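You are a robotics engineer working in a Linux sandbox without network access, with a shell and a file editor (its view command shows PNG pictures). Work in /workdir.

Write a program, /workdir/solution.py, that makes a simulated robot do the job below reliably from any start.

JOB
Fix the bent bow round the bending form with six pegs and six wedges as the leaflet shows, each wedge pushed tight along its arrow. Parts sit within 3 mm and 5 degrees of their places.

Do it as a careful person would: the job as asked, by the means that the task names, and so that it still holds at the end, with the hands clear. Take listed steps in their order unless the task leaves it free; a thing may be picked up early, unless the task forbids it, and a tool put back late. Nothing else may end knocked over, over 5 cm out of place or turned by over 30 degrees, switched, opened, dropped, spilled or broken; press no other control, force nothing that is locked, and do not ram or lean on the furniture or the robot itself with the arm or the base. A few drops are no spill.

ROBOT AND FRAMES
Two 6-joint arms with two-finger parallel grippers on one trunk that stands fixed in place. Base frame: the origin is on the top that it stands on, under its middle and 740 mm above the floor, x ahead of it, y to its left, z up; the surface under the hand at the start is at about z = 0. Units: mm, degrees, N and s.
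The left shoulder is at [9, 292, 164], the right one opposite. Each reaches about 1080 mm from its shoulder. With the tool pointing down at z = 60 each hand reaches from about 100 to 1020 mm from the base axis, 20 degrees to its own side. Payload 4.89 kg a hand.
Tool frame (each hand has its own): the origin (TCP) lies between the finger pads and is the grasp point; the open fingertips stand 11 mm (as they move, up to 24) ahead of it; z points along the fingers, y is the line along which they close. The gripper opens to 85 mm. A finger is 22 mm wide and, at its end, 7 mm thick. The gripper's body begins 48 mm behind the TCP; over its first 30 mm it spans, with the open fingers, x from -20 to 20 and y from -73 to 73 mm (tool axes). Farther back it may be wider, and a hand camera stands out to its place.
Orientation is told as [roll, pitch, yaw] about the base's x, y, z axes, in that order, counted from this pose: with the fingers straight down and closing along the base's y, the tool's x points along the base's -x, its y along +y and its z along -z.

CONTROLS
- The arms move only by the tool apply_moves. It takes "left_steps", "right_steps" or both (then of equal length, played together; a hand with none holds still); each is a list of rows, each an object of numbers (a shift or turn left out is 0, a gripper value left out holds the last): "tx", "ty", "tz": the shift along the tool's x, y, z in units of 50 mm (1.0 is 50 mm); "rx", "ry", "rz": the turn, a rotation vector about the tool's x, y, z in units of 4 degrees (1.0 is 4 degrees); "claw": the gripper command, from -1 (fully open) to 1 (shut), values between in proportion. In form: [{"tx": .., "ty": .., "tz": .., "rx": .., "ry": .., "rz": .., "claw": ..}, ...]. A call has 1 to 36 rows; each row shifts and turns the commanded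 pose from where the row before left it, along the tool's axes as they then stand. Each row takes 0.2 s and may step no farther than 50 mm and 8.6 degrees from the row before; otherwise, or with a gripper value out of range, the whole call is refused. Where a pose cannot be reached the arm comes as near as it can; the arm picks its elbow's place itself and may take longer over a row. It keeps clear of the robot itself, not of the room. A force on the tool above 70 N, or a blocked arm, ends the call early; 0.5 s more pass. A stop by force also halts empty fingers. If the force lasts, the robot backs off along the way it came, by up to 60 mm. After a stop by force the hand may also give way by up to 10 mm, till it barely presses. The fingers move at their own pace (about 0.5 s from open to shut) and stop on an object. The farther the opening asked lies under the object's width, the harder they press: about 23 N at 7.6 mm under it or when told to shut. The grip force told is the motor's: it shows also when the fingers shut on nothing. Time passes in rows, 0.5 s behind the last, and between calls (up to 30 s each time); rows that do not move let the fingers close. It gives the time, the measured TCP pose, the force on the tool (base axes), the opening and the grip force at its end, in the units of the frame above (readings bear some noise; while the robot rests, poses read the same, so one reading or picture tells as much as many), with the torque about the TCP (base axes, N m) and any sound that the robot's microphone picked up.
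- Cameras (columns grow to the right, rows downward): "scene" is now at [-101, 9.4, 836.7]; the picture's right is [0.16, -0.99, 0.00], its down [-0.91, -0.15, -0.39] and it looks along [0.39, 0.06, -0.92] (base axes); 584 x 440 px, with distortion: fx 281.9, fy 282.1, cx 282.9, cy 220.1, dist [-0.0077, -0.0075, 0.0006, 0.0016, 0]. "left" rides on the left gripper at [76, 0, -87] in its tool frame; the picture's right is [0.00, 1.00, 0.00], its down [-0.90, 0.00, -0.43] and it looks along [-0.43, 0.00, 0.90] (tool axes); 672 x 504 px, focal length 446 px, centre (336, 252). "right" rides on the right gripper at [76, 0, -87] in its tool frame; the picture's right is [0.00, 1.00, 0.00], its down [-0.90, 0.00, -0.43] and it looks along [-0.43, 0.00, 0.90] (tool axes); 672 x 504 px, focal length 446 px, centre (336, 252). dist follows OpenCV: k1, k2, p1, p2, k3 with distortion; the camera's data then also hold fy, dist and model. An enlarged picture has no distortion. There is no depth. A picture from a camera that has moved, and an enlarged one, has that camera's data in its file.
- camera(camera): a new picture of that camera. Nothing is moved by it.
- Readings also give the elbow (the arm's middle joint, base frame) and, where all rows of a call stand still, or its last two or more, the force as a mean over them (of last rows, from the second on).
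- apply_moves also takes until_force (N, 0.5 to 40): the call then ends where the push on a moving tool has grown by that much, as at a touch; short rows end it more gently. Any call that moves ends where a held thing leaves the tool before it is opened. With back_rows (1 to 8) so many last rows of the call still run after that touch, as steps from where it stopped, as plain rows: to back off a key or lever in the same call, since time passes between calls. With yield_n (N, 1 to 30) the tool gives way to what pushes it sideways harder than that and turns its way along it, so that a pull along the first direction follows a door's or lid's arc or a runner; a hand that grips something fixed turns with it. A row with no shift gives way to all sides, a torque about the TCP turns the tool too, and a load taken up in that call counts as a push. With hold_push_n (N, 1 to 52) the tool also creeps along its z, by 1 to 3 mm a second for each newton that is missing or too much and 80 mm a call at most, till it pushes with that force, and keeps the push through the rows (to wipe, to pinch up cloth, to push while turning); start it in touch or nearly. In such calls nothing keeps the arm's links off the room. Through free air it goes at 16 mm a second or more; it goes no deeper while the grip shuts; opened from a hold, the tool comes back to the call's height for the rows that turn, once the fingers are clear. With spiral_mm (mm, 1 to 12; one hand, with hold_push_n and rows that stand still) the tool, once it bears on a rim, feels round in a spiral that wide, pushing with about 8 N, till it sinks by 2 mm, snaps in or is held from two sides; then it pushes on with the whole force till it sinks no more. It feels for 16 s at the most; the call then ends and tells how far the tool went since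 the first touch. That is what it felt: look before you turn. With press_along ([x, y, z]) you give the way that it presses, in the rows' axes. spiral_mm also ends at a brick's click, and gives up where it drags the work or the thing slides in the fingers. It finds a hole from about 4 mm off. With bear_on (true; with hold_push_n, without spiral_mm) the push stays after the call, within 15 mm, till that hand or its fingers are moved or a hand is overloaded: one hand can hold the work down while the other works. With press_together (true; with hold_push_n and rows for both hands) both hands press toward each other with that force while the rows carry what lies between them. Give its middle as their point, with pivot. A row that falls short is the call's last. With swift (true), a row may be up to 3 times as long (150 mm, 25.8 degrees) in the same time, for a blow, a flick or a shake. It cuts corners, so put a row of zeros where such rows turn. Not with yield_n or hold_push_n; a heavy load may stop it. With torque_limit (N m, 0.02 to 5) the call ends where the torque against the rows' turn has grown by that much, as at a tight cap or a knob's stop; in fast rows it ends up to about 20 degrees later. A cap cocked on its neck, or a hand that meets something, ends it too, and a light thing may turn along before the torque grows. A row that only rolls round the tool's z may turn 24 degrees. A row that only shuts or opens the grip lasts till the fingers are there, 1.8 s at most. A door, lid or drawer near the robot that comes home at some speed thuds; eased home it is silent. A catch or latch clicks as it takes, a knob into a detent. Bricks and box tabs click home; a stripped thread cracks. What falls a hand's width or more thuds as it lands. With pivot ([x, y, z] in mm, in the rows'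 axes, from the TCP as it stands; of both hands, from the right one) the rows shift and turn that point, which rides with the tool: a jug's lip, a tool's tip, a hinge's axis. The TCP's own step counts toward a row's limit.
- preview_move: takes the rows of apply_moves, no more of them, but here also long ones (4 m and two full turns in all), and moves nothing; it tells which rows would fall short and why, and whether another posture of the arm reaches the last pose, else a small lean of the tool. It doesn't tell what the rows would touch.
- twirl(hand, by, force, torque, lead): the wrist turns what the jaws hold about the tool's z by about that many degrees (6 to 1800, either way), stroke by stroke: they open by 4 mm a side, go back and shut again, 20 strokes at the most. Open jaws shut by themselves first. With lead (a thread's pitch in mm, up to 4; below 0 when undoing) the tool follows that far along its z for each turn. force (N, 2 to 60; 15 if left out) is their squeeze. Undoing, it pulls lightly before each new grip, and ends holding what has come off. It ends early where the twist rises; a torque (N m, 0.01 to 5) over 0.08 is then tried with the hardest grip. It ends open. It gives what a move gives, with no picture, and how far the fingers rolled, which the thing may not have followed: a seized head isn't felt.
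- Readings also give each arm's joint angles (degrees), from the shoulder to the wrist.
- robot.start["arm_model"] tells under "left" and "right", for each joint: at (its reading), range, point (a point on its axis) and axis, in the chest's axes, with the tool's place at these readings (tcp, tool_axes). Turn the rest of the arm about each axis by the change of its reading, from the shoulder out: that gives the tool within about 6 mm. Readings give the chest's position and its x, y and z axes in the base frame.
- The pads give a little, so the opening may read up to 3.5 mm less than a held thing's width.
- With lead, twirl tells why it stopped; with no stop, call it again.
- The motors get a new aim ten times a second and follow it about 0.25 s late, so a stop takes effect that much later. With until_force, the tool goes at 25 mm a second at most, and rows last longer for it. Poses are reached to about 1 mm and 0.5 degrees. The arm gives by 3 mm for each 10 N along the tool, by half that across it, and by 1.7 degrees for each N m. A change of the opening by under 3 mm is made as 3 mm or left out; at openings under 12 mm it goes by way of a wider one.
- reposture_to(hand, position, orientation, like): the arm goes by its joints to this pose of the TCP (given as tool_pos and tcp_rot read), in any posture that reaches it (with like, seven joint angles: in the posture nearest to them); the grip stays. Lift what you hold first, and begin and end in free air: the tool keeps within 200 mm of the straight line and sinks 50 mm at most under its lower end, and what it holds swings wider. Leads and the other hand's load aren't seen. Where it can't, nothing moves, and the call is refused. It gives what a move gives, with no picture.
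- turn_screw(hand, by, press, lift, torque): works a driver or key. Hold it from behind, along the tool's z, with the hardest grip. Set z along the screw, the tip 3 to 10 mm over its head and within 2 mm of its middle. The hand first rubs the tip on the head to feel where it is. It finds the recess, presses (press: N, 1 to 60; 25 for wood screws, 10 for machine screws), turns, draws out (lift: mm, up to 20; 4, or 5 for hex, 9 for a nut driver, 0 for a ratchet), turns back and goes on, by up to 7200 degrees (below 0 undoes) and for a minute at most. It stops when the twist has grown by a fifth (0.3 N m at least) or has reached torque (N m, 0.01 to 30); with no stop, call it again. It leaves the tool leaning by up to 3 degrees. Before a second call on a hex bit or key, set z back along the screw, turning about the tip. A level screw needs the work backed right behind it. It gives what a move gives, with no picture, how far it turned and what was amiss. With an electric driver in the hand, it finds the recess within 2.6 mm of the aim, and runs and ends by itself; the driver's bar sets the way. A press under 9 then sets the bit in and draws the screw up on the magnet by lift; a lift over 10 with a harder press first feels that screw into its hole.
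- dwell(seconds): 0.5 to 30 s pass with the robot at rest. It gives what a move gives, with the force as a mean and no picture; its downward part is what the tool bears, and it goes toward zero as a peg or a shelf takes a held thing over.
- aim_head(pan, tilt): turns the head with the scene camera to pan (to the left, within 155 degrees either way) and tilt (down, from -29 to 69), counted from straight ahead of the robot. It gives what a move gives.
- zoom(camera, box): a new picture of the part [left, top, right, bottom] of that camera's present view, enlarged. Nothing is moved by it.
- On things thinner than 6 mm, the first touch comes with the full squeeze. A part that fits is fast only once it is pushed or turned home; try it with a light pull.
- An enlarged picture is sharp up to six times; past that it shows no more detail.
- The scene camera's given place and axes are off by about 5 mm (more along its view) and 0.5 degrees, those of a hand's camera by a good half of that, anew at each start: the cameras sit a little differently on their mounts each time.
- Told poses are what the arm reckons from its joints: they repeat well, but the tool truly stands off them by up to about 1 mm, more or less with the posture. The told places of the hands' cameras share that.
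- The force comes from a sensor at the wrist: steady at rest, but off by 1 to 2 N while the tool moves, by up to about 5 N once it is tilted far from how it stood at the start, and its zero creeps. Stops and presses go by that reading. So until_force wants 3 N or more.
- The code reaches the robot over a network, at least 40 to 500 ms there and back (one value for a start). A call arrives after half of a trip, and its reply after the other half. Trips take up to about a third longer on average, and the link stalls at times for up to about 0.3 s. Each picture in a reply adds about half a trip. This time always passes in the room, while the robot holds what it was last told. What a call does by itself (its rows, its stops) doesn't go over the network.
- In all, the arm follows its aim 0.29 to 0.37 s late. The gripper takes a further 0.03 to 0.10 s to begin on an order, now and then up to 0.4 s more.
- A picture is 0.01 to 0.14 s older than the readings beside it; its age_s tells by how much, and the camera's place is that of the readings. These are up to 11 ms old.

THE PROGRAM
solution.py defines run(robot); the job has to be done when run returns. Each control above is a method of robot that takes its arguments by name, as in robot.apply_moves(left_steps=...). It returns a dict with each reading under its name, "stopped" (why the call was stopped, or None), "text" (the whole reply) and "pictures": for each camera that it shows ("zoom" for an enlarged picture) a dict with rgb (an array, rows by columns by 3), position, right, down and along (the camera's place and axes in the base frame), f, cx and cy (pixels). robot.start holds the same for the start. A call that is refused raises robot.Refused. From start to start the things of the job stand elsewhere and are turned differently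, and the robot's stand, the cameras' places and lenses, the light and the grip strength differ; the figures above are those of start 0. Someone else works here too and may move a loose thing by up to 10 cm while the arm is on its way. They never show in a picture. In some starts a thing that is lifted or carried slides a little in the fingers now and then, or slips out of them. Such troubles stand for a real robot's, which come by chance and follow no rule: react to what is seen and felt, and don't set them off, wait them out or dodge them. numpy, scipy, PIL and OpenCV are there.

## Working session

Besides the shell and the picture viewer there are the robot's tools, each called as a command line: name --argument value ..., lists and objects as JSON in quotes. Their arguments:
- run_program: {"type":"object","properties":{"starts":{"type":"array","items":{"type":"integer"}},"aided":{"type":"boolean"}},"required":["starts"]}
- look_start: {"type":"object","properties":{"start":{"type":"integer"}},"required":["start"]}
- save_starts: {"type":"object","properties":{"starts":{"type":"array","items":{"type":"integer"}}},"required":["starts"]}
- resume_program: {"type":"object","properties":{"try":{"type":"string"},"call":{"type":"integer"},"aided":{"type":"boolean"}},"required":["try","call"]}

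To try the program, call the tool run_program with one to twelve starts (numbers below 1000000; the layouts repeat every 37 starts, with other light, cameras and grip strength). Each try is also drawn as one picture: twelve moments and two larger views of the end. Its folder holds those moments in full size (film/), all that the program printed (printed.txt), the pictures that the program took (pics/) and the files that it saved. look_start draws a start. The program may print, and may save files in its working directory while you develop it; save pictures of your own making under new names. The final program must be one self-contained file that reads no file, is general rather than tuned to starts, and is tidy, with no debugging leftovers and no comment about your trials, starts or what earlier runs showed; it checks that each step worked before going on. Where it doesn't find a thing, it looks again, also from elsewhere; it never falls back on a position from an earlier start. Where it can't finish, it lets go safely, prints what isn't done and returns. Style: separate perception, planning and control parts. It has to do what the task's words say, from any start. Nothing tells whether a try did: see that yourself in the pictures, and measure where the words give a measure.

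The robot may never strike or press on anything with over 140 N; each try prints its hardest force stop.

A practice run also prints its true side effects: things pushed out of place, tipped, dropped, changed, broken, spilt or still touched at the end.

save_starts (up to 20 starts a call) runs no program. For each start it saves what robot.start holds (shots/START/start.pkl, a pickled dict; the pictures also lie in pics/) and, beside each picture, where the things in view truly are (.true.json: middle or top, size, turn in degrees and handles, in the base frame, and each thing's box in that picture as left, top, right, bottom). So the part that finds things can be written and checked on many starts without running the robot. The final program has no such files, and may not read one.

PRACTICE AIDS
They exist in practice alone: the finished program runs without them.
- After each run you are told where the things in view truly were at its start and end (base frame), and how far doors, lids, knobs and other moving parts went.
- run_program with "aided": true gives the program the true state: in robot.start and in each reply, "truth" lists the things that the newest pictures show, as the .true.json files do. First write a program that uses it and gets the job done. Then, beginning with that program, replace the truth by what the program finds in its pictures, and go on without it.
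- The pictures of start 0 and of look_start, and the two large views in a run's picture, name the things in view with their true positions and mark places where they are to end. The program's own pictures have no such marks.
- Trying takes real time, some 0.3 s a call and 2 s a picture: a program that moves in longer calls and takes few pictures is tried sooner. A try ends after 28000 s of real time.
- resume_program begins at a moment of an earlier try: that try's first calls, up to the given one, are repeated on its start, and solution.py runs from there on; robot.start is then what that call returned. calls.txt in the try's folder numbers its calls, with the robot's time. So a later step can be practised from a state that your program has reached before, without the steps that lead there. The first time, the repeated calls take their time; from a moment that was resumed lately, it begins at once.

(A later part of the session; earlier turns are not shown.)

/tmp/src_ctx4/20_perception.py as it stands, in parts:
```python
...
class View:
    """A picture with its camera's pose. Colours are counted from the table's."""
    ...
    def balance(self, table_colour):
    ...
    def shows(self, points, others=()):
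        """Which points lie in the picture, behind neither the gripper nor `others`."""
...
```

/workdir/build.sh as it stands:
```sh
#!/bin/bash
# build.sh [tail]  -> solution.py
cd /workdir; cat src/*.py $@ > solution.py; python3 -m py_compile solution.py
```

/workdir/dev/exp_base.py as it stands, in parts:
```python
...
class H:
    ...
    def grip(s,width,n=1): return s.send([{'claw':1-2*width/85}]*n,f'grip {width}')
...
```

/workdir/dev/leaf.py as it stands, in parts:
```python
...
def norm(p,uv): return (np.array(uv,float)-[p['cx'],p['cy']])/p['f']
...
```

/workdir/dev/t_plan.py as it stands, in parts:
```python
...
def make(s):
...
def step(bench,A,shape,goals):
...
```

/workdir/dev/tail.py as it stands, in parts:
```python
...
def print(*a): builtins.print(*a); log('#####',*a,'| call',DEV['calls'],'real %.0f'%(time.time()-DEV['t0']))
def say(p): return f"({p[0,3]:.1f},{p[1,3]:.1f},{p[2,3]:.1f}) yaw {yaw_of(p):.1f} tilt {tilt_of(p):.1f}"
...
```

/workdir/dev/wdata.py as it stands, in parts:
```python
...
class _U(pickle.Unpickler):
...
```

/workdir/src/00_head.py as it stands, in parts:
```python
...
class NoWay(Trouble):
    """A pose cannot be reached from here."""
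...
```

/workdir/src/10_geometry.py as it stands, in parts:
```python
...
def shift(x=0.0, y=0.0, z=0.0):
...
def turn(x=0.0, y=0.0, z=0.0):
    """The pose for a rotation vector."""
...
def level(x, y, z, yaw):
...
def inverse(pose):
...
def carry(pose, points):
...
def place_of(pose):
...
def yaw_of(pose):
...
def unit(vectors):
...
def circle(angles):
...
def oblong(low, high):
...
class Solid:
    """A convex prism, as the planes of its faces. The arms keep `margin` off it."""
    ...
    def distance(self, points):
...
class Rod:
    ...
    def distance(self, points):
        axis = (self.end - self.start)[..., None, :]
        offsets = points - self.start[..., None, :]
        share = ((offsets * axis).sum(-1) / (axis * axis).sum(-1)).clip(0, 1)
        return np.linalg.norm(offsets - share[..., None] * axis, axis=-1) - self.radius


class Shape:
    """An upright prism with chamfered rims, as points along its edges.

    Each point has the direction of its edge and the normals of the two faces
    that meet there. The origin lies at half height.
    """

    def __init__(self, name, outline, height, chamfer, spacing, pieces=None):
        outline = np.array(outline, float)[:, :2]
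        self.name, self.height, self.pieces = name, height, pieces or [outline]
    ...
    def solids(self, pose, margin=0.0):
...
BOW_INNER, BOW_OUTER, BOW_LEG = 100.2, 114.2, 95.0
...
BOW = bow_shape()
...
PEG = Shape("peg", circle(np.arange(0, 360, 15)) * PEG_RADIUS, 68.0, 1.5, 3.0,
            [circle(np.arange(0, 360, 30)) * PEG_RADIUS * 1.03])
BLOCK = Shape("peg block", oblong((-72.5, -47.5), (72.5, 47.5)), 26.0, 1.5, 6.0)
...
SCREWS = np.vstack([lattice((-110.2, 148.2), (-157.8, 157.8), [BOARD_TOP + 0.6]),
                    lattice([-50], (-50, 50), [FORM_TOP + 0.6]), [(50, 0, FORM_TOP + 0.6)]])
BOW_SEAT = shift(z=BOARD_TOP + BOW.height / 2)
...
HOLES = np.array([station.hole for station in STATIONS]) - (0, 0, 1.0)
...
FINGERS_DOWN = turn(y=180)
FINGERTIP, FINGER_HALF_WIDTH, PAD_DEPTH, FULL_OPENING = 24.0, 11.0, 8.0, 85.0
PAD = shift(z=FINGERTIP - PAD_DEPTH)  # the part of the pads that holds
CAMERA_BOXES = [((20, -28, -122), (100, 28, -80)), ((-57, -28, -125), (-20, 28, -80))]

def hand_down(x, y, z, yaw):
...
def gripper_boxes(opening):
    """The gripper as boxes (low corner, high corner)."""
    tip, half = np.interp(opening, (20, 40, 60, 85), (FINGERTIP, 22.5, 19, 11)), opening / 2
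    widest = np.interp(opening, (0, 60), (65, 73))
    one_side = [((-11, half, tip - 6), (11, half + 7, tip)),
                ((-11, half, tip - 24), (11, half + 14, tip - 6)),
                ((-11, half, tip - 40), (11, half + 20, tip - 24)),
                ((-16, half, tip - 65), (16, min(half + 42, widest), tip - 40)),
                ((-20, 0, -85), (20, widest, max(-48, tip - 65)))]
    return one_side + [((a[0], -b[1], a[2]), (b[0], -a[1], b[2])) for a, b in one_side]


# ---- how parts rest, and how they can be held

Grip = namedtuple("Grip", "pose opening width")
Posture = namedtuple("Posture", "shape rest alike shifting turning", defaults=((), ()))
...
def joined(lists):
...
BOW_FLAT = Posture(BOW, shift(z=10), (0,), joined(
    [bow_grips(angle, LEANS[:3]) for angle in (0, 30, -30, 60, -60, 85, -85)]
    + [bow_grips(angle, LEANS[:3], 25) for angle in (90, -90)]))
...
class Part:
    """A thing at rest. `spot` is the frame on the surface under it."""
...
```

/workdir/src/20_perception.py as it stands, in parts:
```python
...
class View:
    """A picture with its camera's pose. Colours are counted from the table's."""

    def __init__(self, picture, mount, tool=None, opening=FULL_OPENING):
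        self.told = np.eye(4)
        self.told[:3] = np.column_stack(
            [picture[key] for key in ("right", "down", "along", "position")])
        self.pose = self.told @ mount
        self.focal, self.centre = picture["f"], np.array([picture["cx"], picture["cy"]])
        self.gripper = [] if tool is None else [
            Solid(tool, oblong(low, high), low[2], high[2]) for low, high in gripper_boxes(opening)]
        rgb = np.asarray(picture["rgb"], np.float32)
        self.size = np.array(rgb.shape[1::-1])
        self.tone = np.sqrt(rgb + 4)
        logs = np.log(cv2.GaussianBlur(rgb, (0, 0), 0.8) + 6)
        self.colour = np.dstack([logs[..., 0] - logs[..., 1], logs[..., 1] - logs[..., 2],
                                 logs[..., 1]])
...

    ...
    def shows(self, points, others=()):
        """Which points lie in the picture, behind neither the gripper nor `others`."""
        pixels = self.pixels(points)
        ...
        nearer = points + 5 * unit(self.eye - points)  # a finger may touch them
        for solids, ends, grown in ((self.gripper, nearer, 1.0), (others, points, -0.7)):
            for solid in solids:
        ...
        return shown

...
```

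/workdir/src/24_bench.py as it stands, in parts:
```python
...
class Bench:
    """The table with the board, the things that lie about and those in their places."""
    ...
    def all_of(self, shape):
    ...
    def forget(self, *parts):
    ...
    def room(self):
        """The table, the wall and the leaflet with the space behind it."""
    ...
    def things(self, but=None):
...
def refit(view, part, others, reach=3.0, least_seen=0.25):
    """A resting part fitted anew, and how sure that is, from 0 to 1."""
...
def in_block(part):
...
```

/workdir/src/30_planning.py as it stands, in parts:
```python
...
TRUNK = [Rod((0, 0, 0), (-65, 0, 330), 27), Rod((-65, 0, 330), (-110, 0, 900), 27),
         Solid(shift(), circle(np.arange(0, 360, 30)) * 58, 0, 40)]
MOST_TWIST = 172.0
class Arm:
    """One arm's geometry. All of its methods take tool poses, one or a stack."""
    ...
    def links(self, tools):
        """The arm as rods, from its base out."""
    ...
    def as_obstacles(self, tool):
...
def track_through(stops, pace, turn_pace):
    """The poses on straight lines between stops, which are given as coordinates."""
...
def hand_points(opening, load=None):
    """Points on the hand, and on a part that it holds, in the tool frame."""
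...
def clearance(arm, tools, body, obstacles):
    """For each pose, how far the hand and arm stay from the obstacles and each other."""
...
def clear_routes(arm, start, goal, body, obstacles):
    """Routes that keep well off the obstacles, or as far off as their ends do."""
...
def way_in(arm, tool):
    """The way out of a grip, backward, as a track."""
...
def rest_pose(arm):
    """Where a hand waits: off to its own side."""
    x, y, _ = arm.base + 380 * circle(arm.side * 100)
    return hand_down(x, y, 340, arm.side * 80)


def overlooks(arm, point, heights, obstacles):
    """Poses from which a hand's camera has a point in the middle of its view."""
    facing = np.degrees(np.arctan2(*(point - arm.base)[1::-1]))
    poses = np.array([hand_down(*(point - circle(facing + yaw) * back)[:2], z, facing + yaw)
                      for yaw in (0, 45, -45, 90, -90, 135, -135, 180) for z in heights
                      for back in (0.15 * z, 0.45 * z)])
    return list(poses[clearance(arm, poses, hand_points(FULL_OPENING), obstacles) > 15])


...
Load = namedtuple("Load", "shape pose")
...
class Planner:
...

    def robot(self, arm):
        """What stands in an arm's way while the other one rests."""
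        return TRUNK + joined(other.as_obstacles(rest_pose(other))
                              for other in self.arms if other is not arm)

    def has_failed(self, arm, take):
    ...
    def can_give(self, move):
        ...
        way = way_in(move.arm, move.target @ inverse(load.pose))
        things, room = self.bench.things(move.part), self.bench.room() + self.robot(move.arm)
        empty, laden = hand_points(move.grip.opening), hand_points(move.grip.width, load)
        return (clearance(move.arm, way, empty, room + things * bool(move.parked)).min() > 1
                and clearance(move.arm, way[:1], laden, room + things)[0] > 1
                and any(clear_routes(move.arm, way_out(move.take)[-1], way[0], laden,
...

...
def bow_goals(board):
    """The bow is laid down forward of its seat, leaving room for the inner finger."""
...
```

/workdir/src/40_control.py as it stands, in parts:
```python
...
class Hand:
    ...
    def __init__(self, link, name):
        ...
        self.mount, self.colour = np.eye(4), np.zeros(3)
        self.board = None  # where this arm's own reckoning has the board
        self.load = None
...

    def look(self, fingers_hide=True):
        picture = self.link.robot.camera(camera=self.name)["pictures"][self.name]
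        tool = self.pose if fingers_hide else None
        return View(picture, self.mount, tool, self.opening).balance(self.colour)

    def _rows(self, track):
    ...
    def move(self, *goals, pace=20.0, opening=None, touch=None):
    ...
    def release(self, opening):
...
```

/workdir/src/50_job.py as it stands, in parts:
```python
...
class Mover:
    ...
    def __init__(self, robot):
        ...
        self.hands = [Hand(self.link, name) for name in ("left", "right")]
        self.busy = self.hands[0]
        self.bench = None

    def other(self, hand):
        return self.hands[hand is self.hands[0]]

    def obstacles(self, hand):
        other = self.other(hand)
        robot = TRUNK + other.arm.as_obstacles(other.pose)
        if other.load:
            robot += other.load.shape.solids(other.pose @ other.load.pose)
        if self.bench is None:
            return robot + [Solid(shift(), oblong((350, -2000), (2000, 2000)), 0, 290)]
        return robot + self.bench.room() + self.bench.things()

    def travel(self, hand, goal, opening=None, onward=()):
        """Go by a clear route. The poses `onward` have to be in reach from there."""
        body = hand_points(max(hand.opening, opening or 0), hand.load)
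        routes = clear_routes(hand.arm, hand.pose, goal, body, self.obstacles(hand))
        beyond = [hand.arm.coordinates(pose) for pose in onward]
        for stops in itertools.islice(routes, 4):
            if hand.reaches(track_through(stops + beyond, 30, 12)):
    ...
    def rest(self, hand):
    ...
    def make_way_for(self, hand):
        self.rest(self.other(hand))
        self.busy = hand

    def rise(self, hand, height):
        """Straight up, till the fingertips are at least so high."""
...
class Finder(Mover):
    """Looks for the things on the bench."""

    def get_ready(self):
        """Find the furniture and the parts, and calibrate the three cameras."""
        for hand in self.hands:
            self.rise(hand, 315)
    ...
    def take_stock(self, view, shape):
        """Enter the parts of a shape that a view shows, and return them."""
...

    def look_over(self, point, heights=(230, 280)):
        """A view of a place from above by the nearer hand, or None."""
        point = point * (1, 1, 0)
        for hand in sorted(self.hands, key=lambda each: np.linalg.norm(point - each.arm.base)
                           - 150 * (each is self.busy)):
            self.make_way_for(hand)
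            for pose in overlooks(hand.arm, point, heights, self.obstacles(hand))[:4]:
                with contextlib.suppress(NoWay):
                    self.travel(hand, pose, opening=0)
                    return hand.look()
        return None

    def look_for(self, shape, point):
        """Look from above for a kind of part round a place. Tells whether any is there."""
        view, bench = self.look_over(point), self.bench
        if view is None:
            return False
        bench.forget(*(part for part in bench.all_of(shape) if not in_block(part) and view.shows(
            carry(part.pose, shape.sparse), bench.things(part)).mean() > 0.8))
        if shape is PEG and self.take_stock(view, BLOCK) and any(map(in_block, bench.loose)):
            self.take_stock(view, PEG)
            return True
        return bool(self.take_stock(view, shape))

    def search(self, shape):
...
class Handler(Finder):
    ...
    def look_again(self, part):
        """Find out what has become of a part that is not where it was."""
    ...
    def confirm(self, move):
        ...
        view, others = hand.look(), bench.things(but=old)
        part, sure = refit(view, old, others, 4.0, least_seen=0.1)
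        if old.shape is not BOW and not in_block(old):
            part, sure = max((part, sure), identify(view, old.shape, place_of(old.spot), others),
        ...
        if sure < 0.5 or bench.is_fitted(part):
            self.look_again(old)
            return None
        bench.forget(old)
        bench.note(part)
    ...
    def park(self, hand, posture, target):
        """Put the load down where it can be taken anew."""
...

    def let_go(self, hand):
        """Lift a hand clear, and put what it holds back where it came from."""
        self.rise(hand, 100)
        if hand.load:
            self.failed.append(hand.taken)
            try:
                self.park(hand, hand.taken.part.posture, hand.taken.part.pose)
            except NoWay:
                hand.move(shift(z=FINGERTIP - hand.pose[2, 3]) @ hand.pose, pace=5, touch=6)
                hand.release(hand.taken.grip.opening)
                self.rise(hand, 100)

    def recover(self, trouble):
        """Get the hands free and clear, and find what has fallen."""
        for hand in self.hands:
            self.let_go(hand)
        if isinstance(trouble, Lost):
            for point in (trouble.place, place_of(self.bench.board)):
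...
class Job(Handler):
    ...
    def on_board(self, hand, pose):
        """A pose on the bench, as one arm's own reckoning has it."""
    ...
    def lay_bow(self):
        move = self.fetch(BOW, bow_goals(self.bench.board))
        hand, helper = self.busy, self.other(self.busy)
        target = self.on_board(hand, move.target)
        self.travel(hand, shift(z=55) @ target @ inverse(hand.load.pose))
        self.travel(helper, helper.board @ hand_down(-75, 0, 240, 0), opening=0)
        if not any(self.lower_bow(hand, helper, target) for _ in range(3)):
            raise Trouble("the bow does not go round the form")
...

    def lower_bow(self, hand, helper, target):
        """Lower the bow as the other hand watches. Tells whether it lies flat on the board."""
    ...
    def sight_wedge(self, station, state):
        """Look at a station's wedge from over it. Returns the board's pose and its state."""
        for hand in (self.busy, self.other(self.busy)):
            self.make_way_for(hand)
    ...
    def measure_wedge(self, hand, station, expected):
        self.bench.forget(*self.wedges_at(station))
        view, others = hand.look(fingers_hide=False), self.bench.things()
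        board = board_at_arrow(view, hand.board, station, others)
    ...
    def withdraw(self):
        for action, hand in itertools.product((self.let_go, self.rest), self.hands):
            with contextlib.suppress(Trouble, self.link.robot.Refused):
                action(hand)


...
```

View /tmp/m.png

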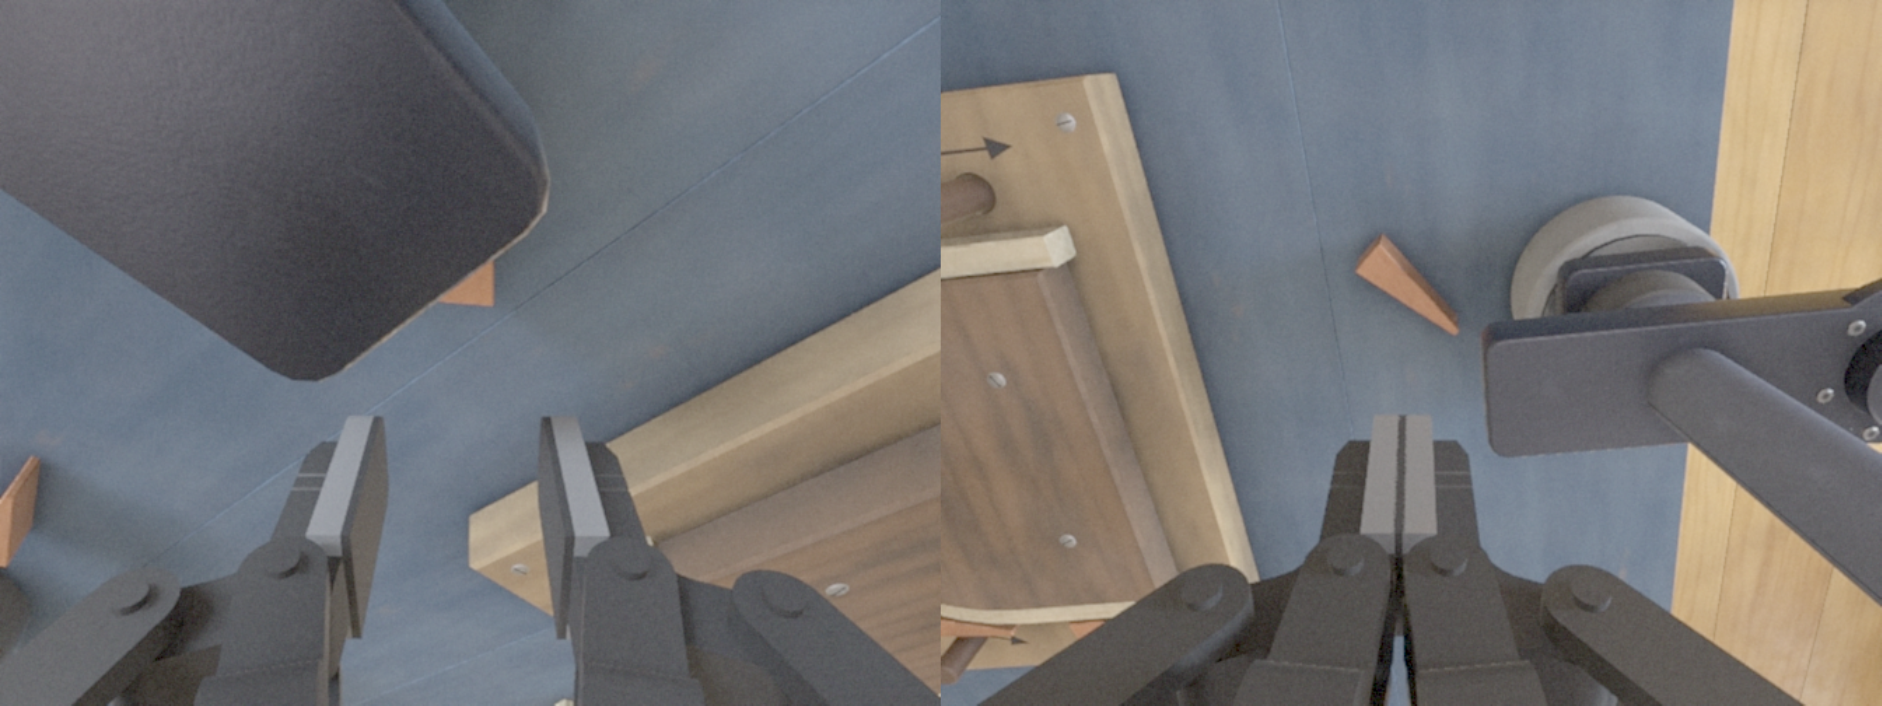

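```bash
cd /workdir/dev && cat > /tmp/t.py <<'EOF'
import sys; sys.path.insert(0,'/workdir/dev')
from wdata import *
from wdata import _U
s0=pickle.load(open('/workdir/shots/13/start.pkl','rb'))
arms=[Arm(s0['arm_model'][n],np.array(s0['chest position'])) for n in('left','right')]
plate=Solid(shift(),oblong((-130,-33),(77,33)),88,105)
for run,spot,take,goal in (('020_start50',level(295,406.2,0,-146.4),hand_down(247.5,310.4,27,153.5),hand_down(477.2,100.9,111.5,-59.5)),('020_start61',level(258.7,373.3,0,-169.8),hand_down(176.4,304.1,27,130),hand_down(478.7,50.4,113.8,-59.7))):
    _,st=_U(open(f'/workdir/runs/{run}/state_65.pkl','rb')).load(); b=st['bench']; bench=Bench(*b[:2]); bench.loose=[Part(*p) for p in b[2] if p[0].shape is not BOW]
    load=Load(BOW,inverse(take)@spot@BOW_FLAT.rest); start=shift(z=85)@take
    left=arms[0].as_obstacles(rest_pose(arms[0]))
    stops=next(clear_routes(arms[1],start,goal,hand_points(15,load),TRUNK+left+bench.room()+bench.things()))
    tr=track_through(stops,10,3); print(run,len(track_through(stops,30,8)),np.round(stops))
    P=np.array([carry(t@load.pose,BOW.points) for t in tr])
    for n,obs in (('plate',[plate]),('left',left),('room',bench.room()[1:]),('things',bench.things()),('own',None)):
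        d=[min(o.distance(p).min() for o in (obs or arms[1].links(t)[:5])) for p,t in zip(P,tr)]; print('  ',n,round(min(d),1),np.argmin(d),len(d))
EOF
python3 /tmp/t.py; cd ..; ls runs/020_start50/film runs/020_start61/film; sed -n 76,82p runs/020_start50/log.txt | cut -c1-50; grep -E "^ (77|79|80|119|121) " runs/020_start50/log.txt runs/020_start61/log.txt | cut -c1-220
```

```text
020_start50 50 [[ 248.  310.  112.    0.    0.  154.]
 [ 248.  310.  112.    0.    0.  154.]
 [ 159.  -32.  112.    0.    0.  154.]
 [ 310. -108.  112.   -0.   -0.  -59.]
 [ 477.  101.  112.   -0.   -0.  -59.]
 [ 477.  101.  112.   -0.   -0.  -59.]]
   plate 17.4 36 136
   left -3.6 0 136
   room 62.1 134 136
   things 24.5 103 136
   own 70.8 103 136
020_start61 24 [[176. 304. 112.   0.   0. 130.]
 [479.  50. 114.  -0.  -0. -60.]]
   plate 154.8 48 64
   left 1.3 0 64
   room 67.0 24 64
   things 31.3 11 64
   own 200.9 56 64
runs/020_start50/film:
00_0s.png
01_15s.png
02_37s.png
03_48s.png
04_75s.png
05_91s.png
06_112s.png
07_129s.png
08_160s.png
09_179s.png
10_216s.png
11_231s.png

runs/020_start61/film:
00_0s.png
01_22s.png
02_41s.png
03_63s.png
04_87s.png
05_108s.png
06_134s.png
07_166s.png
08_203s.png
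09_249s.png
10_299s.png
11_347s.png
 39 camera calibrate_hand<get_ready<attempt {'came
 41 t71.8 l follow<travel<calibrate_hand rows 9 [2
 42 camera calibrate_hand<get_ready<attempt {'came
 44 t74.8 l follow<travel<calibrate_hand rows 9 [3
 45 camera calibrate_hand<get_ready<attempt {'came
 47 t77.7 l follow<travel<calibrate_hand rows 9 [3
 48 camera calibrate_hand<get_ready<attempt {'came
runs/020_start50/log.txt: 77 t140.4 r follow<move<pick rows 9 [247.8, 309.9, 111.2] [0.6, 0.3, 153.5] F [-0.6, -1.2, -2.0] T [-0.37, -0.18, -0.03] w 15.2 
runs/020_start50/log.txt: 79 t148.8 r follow<travel<lay_bow rows 36 [289.3, -95.7, 108.5] [0.3, 0.0, -28.0] F [-0.8, 0.1, -1.3] T [0.06, -0.16, 0.01] w 14.8 
runs/020_start50/log.txt: 80 t152.5 r follow<travel<lay_bow rows 15 [477.2, 100.9, 111.5] [0.5, 0.3, -59.5] F [-0.2, -0.1, -0.7] T [0.06, -0.13, -0.02] w 14.8 
runs/020_start61/log.txt: 77 t150.0 l follow<travel<look_over rows 10 [413.4, 117.7, 228.9] [0.2, 0.2, -40.4] F [-0.4, 0.2, -0.2] T [-0.03, -0.06, 0.0] w 0.0 
runs/020_start61/log.txt: 80 t153.5 l follow<travel<look_over rows 6 [420.5, -77.0, 230.6] [0.0, 0.0, -54.1] F [-0.4, 0.1, 0.2] T [-0.02, -0.05, 0.01] w 0.0 
runs/020_start61/log.txt: 119 t259.2 r follow<move<pick rows 9 [176.4, 303.3, 111.6] [0.5, -0.1, 130.0] F [-0.8, 0.8, -1.9] T [-0.21, -0.09, -0.03] w 15.2 
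runs/020_start61/log.txt: 121 t265.5 r follow<travel<lay_bow rows 25 [478.7, 50.4, 113.8] [0.5, -0.5, -59.7] F [0.2, 0.0, 0.0] T [-0.3, -0.18, 0.25] w 15.2 
```

```bash
cd /workdir && cat > dev/x_room.py <<'EOF'
def main(robot):
    for pan,tilt in ((105,40),(150,40),(-105,40),(-150,40)):
        robot.aim_head(pan=pan,tilt=tilt); r=robot.camera(camera='scene'); cv2.imwrite(f'room{pan}.jpg',r['pictures']['scene']['rgb'][...,::-1])
EOF
./build.sh dev/tail.py dev/x_room.py
```

```text
(no output)
```

run_program --starts '[13,24]' --aided true

```text
start 13: the program ran to its end; ended at 11 s after 8 calls; force stops 0; side effects: none; picture: runs/021_start13/film.png
truly, at the start (base frame, mm): bent oak bow middle [288.0, 401.0, 10.0], turned 123.0 degrees; walnut peg middle [489.0, -212.0, 40.0], turned -88.0 degrees; cherry wedge middle [286.0, -208.0, 11.0], turned 54.0 degrees; walnut peg middle [491.0, -262.0, 40.0], turned -88.0 degrees; walnut peg middle [493.0, -312.0, 40.0], turned -88.0 degrees; cherry wedge middle [363.0, -350.0, 11.0], turned 155.0 degrees; walnut peg middle [539.0, -210.0, 40.0], turned -88.0 degrees; cherry wedge middle [188.0, -182.0, 11.0], turned -88.0 degrees; walnut peg middle [541.0, -260.0, 40.0], turned -88.0 degrees; cherry wedge middle [197.0, -271.0, 11.0], turned -44.0 degrees; walnut peg middle [543.0, -310.0, 40.0], turned -88.0 degrees; cherry wedge middle [376.0, -223.0, 11.0], turned -159.0 degrees; leaflet middle [620.0, 56.0, 133.0], turned -89.0 degrees; peg block middle [516.0, -261.0, 13.0], turned -88.0 degrees
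truly, at the end (base frame, mm): walnut peg middle [491.0, -262.0, 40.0], turned -88.0 degrees; walnut peg middle [493.0, -312.0, 40.0], turned -88.0 degrees; walnut peg middle [541.0, -260.0, 40.0], turned -88.0 degrees; walnut peg middle [543.0, -310.0, 40.0], turned -88.0 degrees; leaflet middle [620.0, 56.0, 133.0], turned -89.0 degrees; peg block middle [516.0, -261.0, 13.0], turned -88.0 degrees

start 24: the program ran to its end; ended at 12 s after 8 calls; force stops 0; side effects: none; picture: runs/021_start24/film.png
truly, at the start (base frame, mm): bent oak bow middle [249.0, 371.0, 10.0], turned 100.0 degrees; walnut peg middle [427.0, -255.0, 40.0], turned -101.0 degrees; cherry wedge middle [192.0, -141.0, 11.0], turned 94.0 degrees; walnut peg middle [418.0, -304.0, 40.0], turned -101.0 degrees; walnut peg middle [408.0, -353.0, 40.0], turned -101.0 degrees; cherry wedge middle [360.0, -459.0, 11.0], turned -59.0 degrees; walnut peg middle [476.0, -265.0, 40.0], turned -101.0 degrees; cherry wedge middle [255.0, -223.0, 11.0], turned -51.0 degrees; walnut peg middle [467.0, -314.0, 40.0], turned -101.0 degrees; walnut peg middle [457.0, -363.0, 40.0], turned -101.0 degrees; cherry wedge middle [140.0, -283.0, 11.0], turned 6.0 degrees; leaflet middle [649.0, -25.0, 133.0], turned -91.0 degrees; peg block middle [442.0, -309.0, 13.0], turned -101.0 degrees
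truly, at the end (base frame, mm): bent oak bow middle [249.0, 371.0, 10.0], turned 100.0 degrees; walnut peg middle [427.0, -255.0, 40.0], turned -101.0 degrees; walnut peg middle [418.0, -304.0, 40.0], turned -101.0 degrees; walnut peg middle [476.0, -265.0, 40.0], turned -101.0 degrees; walnut peg middle [467.0, -314.0, 40.0], turned -101.0 degrees; walnut peg middle [457.0, -363.0, 40.0], turned -101.0 degrees; leaflet middle [649.0, -25.0, 133.0], turned -91.0 degrees; peg block middle [442.0, -309.0, 13.0], turned -101.0 degrees
```

```bash
cd /workdir && python3 dev/mont.py /tmp/m.png 4 0 0.8 runs/021_start13/room{105,150,-150,-105}.jpg runs/021_start24/room{105,150,-150,-105}.jpg
```

```text
(no output)
```

View /tmp/m.png

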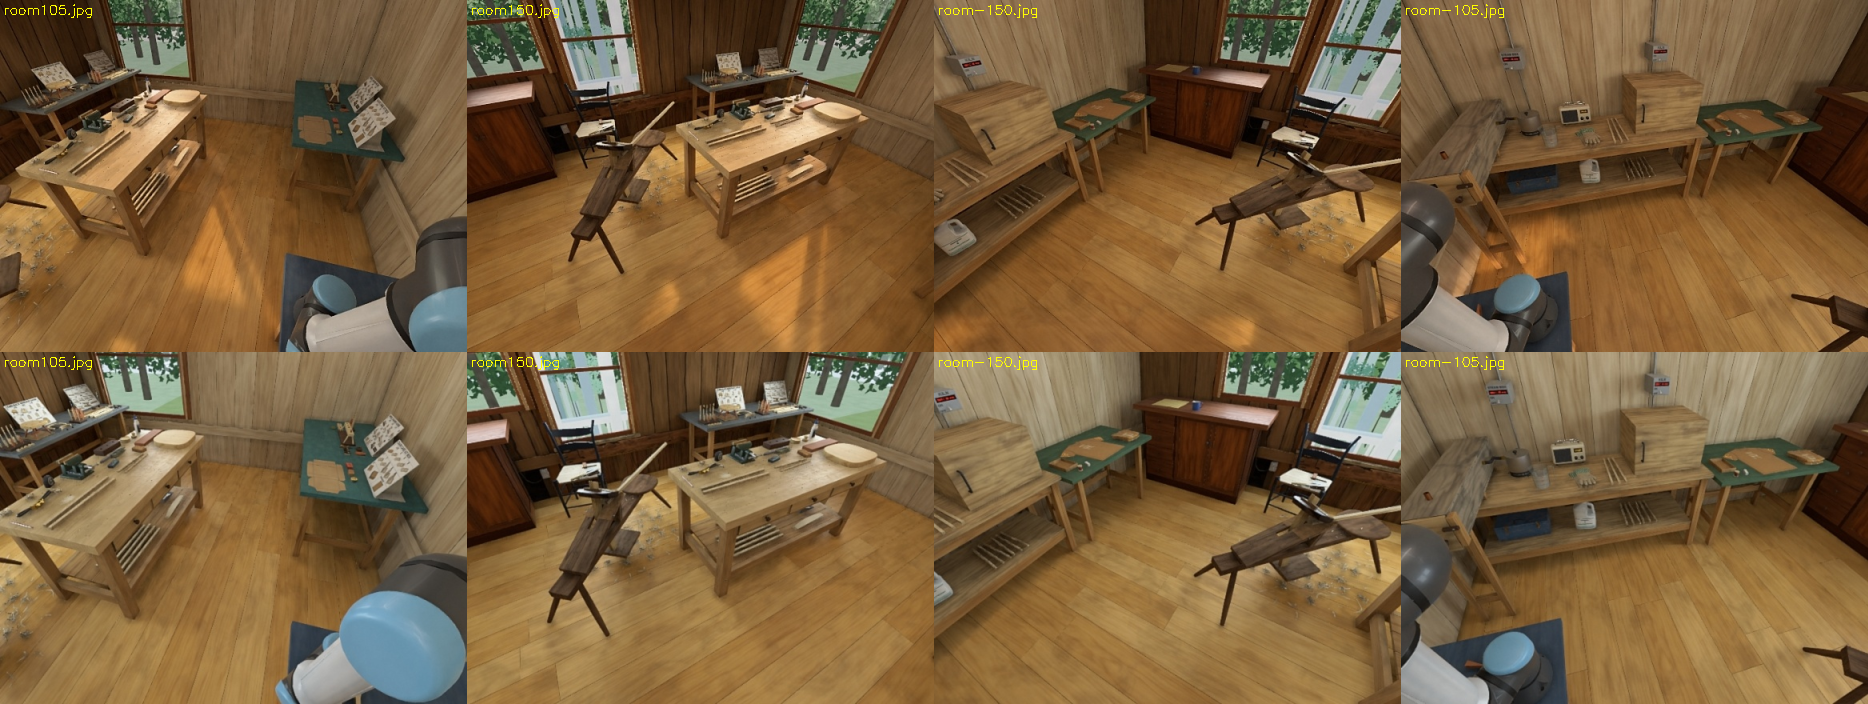

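```bash
cd /workdir && cp -r src /tmp/src_ctx5a && python3 - <<'EOF'
def sub(p,*pairs):
    s=open(p).read()
    for a,b in pairs:
        assert s.count(a)==1,(p,a,s.count(a)); s=s.replace(a,b)
    open(p,'w').write(s)
sub('src/10_geometry.py',
('''        return np.linalg.norm(offsets - share[..., None] * axis, axis=-1) - self.radius
''','''        return np.linalg.norm(offsets - share[..., None] * axis, axis=-1) - self.radius

    def blocks(self, eye, points, grown):
        """Which points it hides from the eye, when grown by so much."""
        sight, axis = unit(points - eye), self.end - self.start
        start, axis = (vector - (vector * sight).sum(-1, keepdims=True) * sight
                       for vector in (self.start - eye, axis))
        share = (-(start * axis).sum(-1) / ((axis * axis).sum(-1) + 1e-9)).clip(0, 1)
        depth = ((self.start + share[..., None] * (self.end - self.start) - eye) * sight).sum(-1)
        depth = depth.clip(0, np.linalg.norm(points - eye, axis=-1))
        return self.distance(eye + sight * depth[..., None]) < grown
'''),
('''CAMERA_BOXES = [''','''HAND_CAMERA = shift(76, 0, -87) @ turn(y=-25.4) @ turn(z=90)
CAMERA_BOXES = ['''),
('''    return one_side + [((a[0], -b[1], a[2]), (b[0], -a[1], b[2])) for a, b in one_side]
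''','''    return one_side + [((a[0], -b[1], a[2]), (b[0], -a[1], b[2])) for a, b in one_side]


def gripper_solids(tool, opening):
    return [Solid(tool, oblong(low, high), low[2], high[2]) for low, high in gripper_boxes(opening)]
'''))
sub('src/20_perception.py',
('''    """A picture with its camera's pose. Colours are counted from the table's."""

    def __init__(self, picture, mount, tool=None, opening=FULL_OPENING):
''','''    """A picture with its camera's pose. Colours are counted from the table's.

    `robot` are the solids of the robot itself that may be in the way.
    """

    def __init__(self, picture, mount, robot=()):
'''),
('''        self.gripper = [] if tool is None else [
            Solid(tool, oblong(low, high), low[2], high[2]) for low, high in gripper_boxes(opening)]
''','''        self.robot = robot
'''),
("behind neither the gripper nor","behind neither the robot nor"),
("((self.gripper, nearer, 1.0)","((self.robot, nearer, 1.0)"))
sub('src/40_control.py',
('''        self.board = None  # where''','''        self.partner = None  # the other hand
        self.board = None  # where'''),
('''    def look(self, fingers_hide=True):
        picture = self.link.robot.camera(camera=self.name)["pictures"][self.name]
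        tool = self.pose if fingers_hide else None
        return View(picture, self.mount, tool, self.opening).balance(self.colour)
''','''    def rest_of_robot(self):
        return TRUNK + self.partner.arm.as_obstacles(self.partner.pose)

    def look(self, robot_hides=True):
        picture = self.link.robot.camera(camera=self.name)["pictures"][self.name]
        robot = (gripper_solids(self.pose, self.opening) + self.arm.links(self.pose)
                 + self.rest_of_robot())
        return View(picture, self.mount, robot * robot_hides).balance(self.colour)
'''))
sub('src/30_planning.py',
('''         Solid(shift(), circle(np.arange(0, 360, 30)) * 58, 0, 40)]''',
'''         Solid(shift(), circle(np.arange(0, 360, 30)) * 58, 0, 40),
         Solid(shift(), oblong((-130, -35), (35, 35)), 0, 90),
         Solid(shift(), oblong((-130, -34), (77, 34)), 88, 106)]'''),
('''circle(arm.side * 100)
    return hand_down(x, y, 340, arm.side * 80)''','''circle(arm.side * 140)
    return hand_down(x, y, 340, arm.side * 120)'''),
('''def overlooks(arm, point, heights, obstacles):
    """Poses from which a hand's camera has a point in the middle of its view."""
    facing = np.degrees(np.arctan2(*(point - arm.base)[1::-1]))
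    poses = np.array([hand_down(*(point - circle(facing + yaw) * back)[:2], z, facing + yaw)
                      for yaw in (0, 45, -45, 90, -90, 135, -135, 180) for z in heights
                      for back in (0.15 * z, 0.45 * z)])
    return list(poses[clearance(arm, poses, hand_points(FULL_OPENING), obstacles) > 15])
''','''def share_in_view(arm, tool, points, robot):
    """How many of the points the camera of a shut hand would see."""
    camera = tool @ HAND_CAMERA
    x, y, depth = carry(inverse(camera), points).T
    seen = (np.abs(x) < 0.7 * depth) & (np.abs(y) < 0.52 * depth)
    for solid in gripper_solids(tool, 0) + arm.links(tool) + robot:
        seen &= ~solid.blocks(place_of(camera), points, 1.0)
    return seen.mean()


def overlooks(arm, points, robot, others, room=15):
    """Poses for looking down on some points, with the share of them in view; the best first."""
    centre = points.mean(0)
    facing = np.degrees(np.arctan2(*(centre - arm.base)[1::-1]))
    poses = np.array([hand_down(*(centre - circle(facing + yaw) * back * z)[:2], z, facing + yaw)
                      for yaw in (0, 30, -30, 60, -60, 90, -90, 135, -135, 180)
                      for z in (235, 290) for back in (0.2, 0.5, 0.8)])
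    poses = poses[clearance(arm, poses, hand_points(0), robot + others) > room]
    return sorted(((pose, share_in_view(arm, pose, points, robot)) for pose in poses),
                  key=lambda pair: -round(pair[1], 1))
'''),
('''        things, room = self.bench.things(move.part), self.bench.room() + self.robot(move.arm)
        empty, laden = hand_points(move.grip.opening), hand_points(move.grip.width, load)
        return (clearance(move.arm, way, empty, room + things * bool(move.parked)).min() > 1
''','''        robot = self.robot(move.arm)
        things, room = self.bench.things(move.part), self.bench.room() + robot
        empty, laden = hand_points(move.grip.opening), hand_points(move.grip.width, load)
        return (clearance(move.arm, way_in(move.arm, move.take), laden, robot).min() > 1
                and clearance(move.arm, way, empty, room + things * bool(move.parked)).min() > 1
'''))
sub('src/50_job.py',
('''        self.busy = self.hands[0]
        self.bench = None

    def other(self, hand):
        return self.hands[hand is self.hands[0]]

    def obstacles(self, hand):
        other = self.other(hand)
        robot = TRUNK + other.arm.as_obstacles(other.pose)
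        if other.load:
            robot += other.load.shape.solids(other.pose @ other.load.pose)
        if self.bench is None:
            return robot + [Solid(shift(), oblong((350, -2000), (2000, 2000)), 0, 290)]
        return robot + self.bench.room() + self.bench.things()
''','''        self.hands[0].partner, self.hands[1].partner = self.hands[::-1]
        self.busy = self.hands[0]
        self.bench = None

    def surroundings(self, hand):
        """The things that a hand has to keep off, the robot aside."""
        if self.bench is None:
            return [Solid(shift(), oblong((350, -2000), (2000, 2000)), 0, 290)]
        load, tool = hand.partner.load, hand.partner.pose
        return (self.bench.room() + self.bench.things()
                + (load.shape.solids(tool @ load.pose) if load else []))
'''),
('''        routes = clear_routes(hand.arm, hand.pose, goal, body, self.obstacles(hand))
''','''        routes = clear_routes(hand.arm, hand.pose, goal, body,
                              hand.rest_of_robot() + self.surroundings(hand))
'''),
("        self.rest(self.other(hand))\n","        self.rest(hand.partner)\n"),
('''    def look_over(self, point, heights=(230, 280)):
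        """A view of a place from above by the nearer hand, or None."""
        point = point * (1, 1, 0)
        for hand in sorted(self.hands, key=lambda each: np.linalg.norm(point - each.arm.base)
                           - 150 * (each is self.busy)):
            self.make_way_for(hand)
            for pose in overlooks(hand.arm, point, heights, self.obstacles(hand))[:4]:
                with contextlib.suppress(NoWay):
                    self.travel(hand, pose, opening=0)
                    return hand.look()
        return None

    def look_for(self, shape, point):
        """Look from above for a kind of part round a place. Tells whether any is there."""
        view, bench = self.look_over(point), self.bench
        if view is None:
            return False
        bench.forget(*(part for part in bench.all_of(shape) if not in_block(part) and view.shows(
            carry(part.pose, shape.sparse), bench.things(part)).mean() > 0.8))
        if shape is PEG and self.take_stock(view, BLOCK) and any(map(in_block, bench.loose)):
            self.take_stock(view, PEG)
            return True
        return bool(self.take_stock(view, shape))
''','''    def look_over(self, point):
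        """A view from above of what lies round a place, or None."""
        points = point * (1, 1, 0) + np.vstack(
            [circle(np.arange(0, 360, 30)) * radius for radius in (10, 50, 110)])
        choices = [(share + 0.15 * (hand is self.busy), hand, pose) for hand in self.hands
                   for pose, share in overlooks(hand.arm, points, robot_beside(hand.partner.arm),
                                                self.surroundings(hand))[:4]]
        for _, hand, pose in sorted(choices, key=lambda choice: -choice[0]):
            with contextlib.suppress(NoWay):
                self.make_way_for(hand)
                self.travel(hand, pose, opening=0)
                return hand.look()
        return None

    def look_for(self, shape, point):
        """Look from above for a kind of part round a place. Tells whether any is there."""
        view, bench = self.look_over(point), self.bench
        if view is None:
            return False
        bench.forget(*(part for part in bench.all_of(shape) if not in_block(part) and view.shows(
            carry(part.pose, shape.sparse), bench.things(part)).mean() > 0.8))
        blocks = self.take_stock(view, BLOCK) if shape is PEG else []
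        self.just_seen = self.take_stock(view, shape) + [
            part for part in bench.loose if blocks and in_block(part)]
        return bool(self.just_seen)
'''),
('''    """Looks for the things on the bench."""

''','''    """Looks for the things on the bench."""

    just_seen = ()  # the parts that the last look from above has shown

'''),
('''        part, sure = refit(view, old, others, 4.0, least_seen=0.1)
''','''        if old in self.just_seen and view.shows(carry(old.pose, old.shape.sparse)).mean() < 0.3:
            return move
        part, sure = refit(view, old, others, 4.0, least_seen=0.1)
'''),
('''            self.look_again(old)
            return None
''','''            if old in self.just_seen:
                self.failed.append(move)
            self.look_again(old)
            return None
'''),
('''    def let_go(self, hand):
        """Lift a hand clear, and put what it holds back where it came from."""
        self.rise(hand, 100)
        if hand.load:
            self.failed.append(hand.taken)
            try:
                self.park(hand, hand.taken.part.posture, hand.taken.part.pose)
            except NoWay:
                hand.move(shift(z=FINGERTIP - hand.pose[2, 3]) @ hand.pose, pace=5, touch=6)
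                hand.release(hand.taken.grip.opening)
                self.rise(hand, 100)

    def recover(self, trouble):
        """Get the hands free and clear, and find what has fallen."""
        for hand in self.hands:
            self.let_go(hand)
''','''    def let_go(self):
        """Lift the hand at work clear, and put what it holds back where it came from."""
        hand = self.busy
        self.make_way_for(hand)
        self.rise(hand, 100)
        if hand.load:
            self.failed.append(hand.taken)
            try:
                self.park(hand, hand.taken.part.posture, hand.taken.part.pose)
            except NoWay:
                hand.move(shift(z=FINGERTIP - hand.pose[2, 3]) @ hand.pose, pace=5, touch=6)
                hand.release(hand.taken.grip.opening)
                self.rise(hand, 100)

    def recover(self, trouble):
        """Get the hands free and clear, and find what has fallen."""
        self.let_go()
'''),
('''        hand, helper = self.busy, self.other(self.busy)
        target = self.on_board(hand, move.target)
        self.travel(hand, shift(z=55) @ target @ inverse(hand.load.pose))
        self.travel(helper, helper.board @ hand_down(-75, 0, 240, 0), opening=0)
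''','''        hand, helper = self.busy, self.busy.partner
        target = self.on_board(hand, move.target)
        self.travel(hand, shift(z=55) @ target @ inverse(hand.load.pose))
        self.watch_bow(helper, hand)
'''),
('''    def lower_bow(self''','''    def watch_bow(self, helper, hand):
        """Bring the free hand's camera over the form, well clear of the hand at work."""
        robot = helper.rest_of_robot() + hand.arm.as_obstacles(shift(z=-55) @ hand.pose)
        sights = carry(helper.board, np.vstack([HOLES, SCREWS, carry(BOW_SEAT, BOW.sparse[::12])]))
        for pose, _ in overlooks(helper.arm, sights, robot, self.surroundings(helper), 45)[:8]:
            with contextlib.suppress(NoWay):
                return self.travel(helper, pose, opening=0)
        raise NoWay("the free hand cannot watch the bow")

    def lower_bow(self'''),
("(self.busy, self.other(self.busy)):","(self.busy, self.busy.partner):"),
("hand.look(fingers_hide=False)","hand.look(robot_hides=False)"),
('''        for action, hand in itertools.product((self.let_go, self.rest), self.hands):
            with contextlib.suppress(Trouble, self.link.robot.Refused):
                action(hand)
''','''        for action in (self.let_go, self.let_go, lambda: self.rest(self.busy)):
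            with contextlib.suppress(Trouble, self.link.robot.Refused):
                action()
'''))
sub('src/30_planning.py',
('''    def robot(self, arm):
        """What stands in an arm's way while the other one rests."""
        return TRUNK + joined(other.as_obstacles(rest_pose(other))
                              for other in self.arms if other is not arm)
''','''    def robot(self, arm):
        return robot_beside(self.arms[arm is self.arms[0]])
'''),
('''def share_in_view(''','''def robot_beside(resting_arm):
    """What stands in the way of the other arm."""
    return TRUNK + resting_arm.as_obstacles(rest_pose(resting_arm))


def share_in_view('''))
EOF
./build.sh && cat dev/t_plan.py; cat dev/layouts.py | head -30
```

```text
from viz import *
from layouts import truth
import pickle,time,sys
def make(s):
    T=truth(s); st=pickle.load(open(f'shots/{s}/start.pkl','rb')); v=View(st['pictures']['scene'],np.eye(4)); v.balance(table_colour([v]))
    b=find_board(v,(350,0),250,np.arange(-20,21,2)); bench=Bench(b,(np.array([-405,-600]),np.array([395,600])))
    A=[Arm(st['arm_model'][k],np.array(st['chest position'])) for k in('left','right')]
    for t in T:
        c=t['centre']
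        if 'bow' in t['name']: h=t['yaw']+90; bench.note(Part(BOW_FLAT,level(*(np.array(c)-9.5*circle(np.array(h)))[:2],0,h)))
        if 'wedge' in t['name']: bench.note(Part(WEDGE_UPRIGHT,level(c[0],c[1],0,t['yaw'])))
        if 'walnut' in t['name']: bench.note(Part(PEG_UPRIGHT,level(c[0],c[1],6,0)))
        if 'block' in t['name']: bench.note(Part(BLOCK_FLAT,level(c[0],c[1],0,t['yaw'])))
        if 'leaflet' in t['name']: bench.note(Part(LEAFLET_LEANING,level(c[0]-18,c[1],0,t['yaw']+90)))
    return bench,A,v
def step(bench,A,shape,goals):
    out=''; P=Planner(bench,A,[])
    for k in range(5):
        m=None
        for c in P.moves(shape,goals,A[1]):
            if any(clear_routes(c.arm,rest_pose(c.arm),way_out(c.take)[-1],hand_points(c.grip.opening),bench.room()+bench.things()+P.robot(c.arm))): m=c; break
            P.failed.append(c); out+='x'
        if m is None: return out+'NONE'+str([(p.spot[:2,3].round(),round(yaw_of(p.spot))) for p in bench.all_of(shape)]),None
        out+=('L' if m.arm.side>0 else 'R')+('' if not m.parked else f'r{tilt_of(m.take):.0f}'+'e'*int(m.grip.width>50))
        bench.forget(m.part)
        if not m.parked: return out,m
        out+='>'; bench.note(resting(m.parked,m.target))
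    return out+'LOOP',None
if __name__=='__main__':
  for s in map(int,sys.argv[1:]) if sys.argv[1:] else range(37):
    t=time.time(); bench,A,v=make(s); line=f'{s} '
    line+=step(bench,A,BOW,bow_goals(bench.board))[0]+' |'; bench.fitted['bow']=resting(BOW_FLAT,bench.board@BOW_SEAT)
    for i,st in enumerate(STATIONS):
        if i in(0,3): o,m=step(bench,A,PEG,peg_goals(bench.board,st)); line+=' '+o
        bench.fitted[st,PEG]=resting(PEG_UPRIGHT,bench.board@st.peg)
    bench.forget(*bench.all_of(PEG)); line+=' |'
    for st in STATIONS[:len(bench.all_of(WEDGE))]:
        o,m=step(bench,A,WEDGE,wedge_goals(bench.board,st)); line+=' '+o
        if m is None: break
        bench.fitted[st,WEDGE]=resting(WEDGE_UPRIGHT,bench.board@st.wedge_at(*st.drawn))
    print(line,round(time.time()-t),flush=True)
from viz import *
import json,glob,pickle
def truth(s):
    out=[]
    for f in sorted(glob.glob(f'shots/{s}/pics/*.true.json')):
        for t in json.load(open(f))['things']:
            if not any(o['name']==t['name'] and o['centre']==t['centre'] for o in out): out.append(t)
    return out
if __name__=='__main__':
  for s in range(37):
    T=truth(s); st=pickle.load(open(f'shots/{s}/start.pkl','rb')); v=View(st['pictures']['scene'],np.eye(4))
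    b=find_board(v,(350,0),250,np.arange(-20,21,2))
    line=f"{s:2d} B({b[0,3]:.0f},{b[1,3]:.0f}) "
    for t in T:
        if 'bow' in t['name']:
            h=t['yaw']+90; c=np.array(t['centre'][:2])+97.7*circle(np.array(h))[:2]
            line+=f"bow({t['centre'][0]:.0f},{t['centre'][1]:.0f},h{wrap(h):.0f}) r={np.hypot(c[0]-60,c[1]-420):.0f} "
    line+='W:'+' '.join(f"({t['centre'][0]:.0f},{t['centre'][1]:.0f}){'*' if np.hypot(t['centre'][0]-60,t['centre'][1]+420)<270 else ''}{'m' if np.hypot(*t['centre'][:2])<160 else ''}" for t in T if 'wedge' in t['name'])
    print(line)
```

```bash
cd /workdir && cat > dev/t_help.py <<'EOF'
from t_plan import *
import time
for s in range(37):
    bench,A,v=make(s); o,m=step(bench,A,BOW,bow_goals(bench.board))
    if m is None: print(s,o); continue
    t=time.time()
    tool=m.target@inverse(m.part.pose)@m.take; h=A[m.arm is A[0]]
    robot=TRUNK+m.arm.as_obstacles(shift(z=55)@tool)+m.arm.as_obstacles(tool)
    sights=carry(bench.board,np.vstack([HOLES,SCREWS,carry(BOW_SEAT,BOW.sparse[::12])]))
    L=overlooks(h,sights,robot,bench.room()+bench.things(),45)
    push=bench.board@hand_down(BOW_OUTER+20,0,44+24,90*np.sign(yaw_of(inverse(bench.board)@tool@FINGERS_DOWN)))
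    print(s,o,say(inverse(bench.board)@tool@FINGERS_DOWN),len(L),[(say(inverse(bench.board)@p@FINGERS_DOWN)[:-9],round(q,2),round(clearance(h,p[None],hand_points(0),m.arm.as_obstacles(push)+m.arm.as_obstacles(shift(z=46)@push))[0])) for p,q in L[:2]],round(time.time()-t,1))
EOF
(PYTHONPATH=dev python3 dev/t_plan.py > /tmp/plan.txt 2>&1 &) ; PYTHONPATH=dev python3 dev/t_help.py 2>&1 | sed 's/np.float64//g; s/ tilt 0.0//'
```

```text
Traceback (most recent call last):
  File "/workdir/dev/t_help.py", line 1, in <module>
    from t_plan import *
  File "/workdir/dev/t_plan.py", line 1, in <module>
    from viz import *
  File "/workdir/dev/viz.py", line 2, in <module>
    import numpy as np, cv2
ModuleNotFoundError: No module named 'cv2'
```

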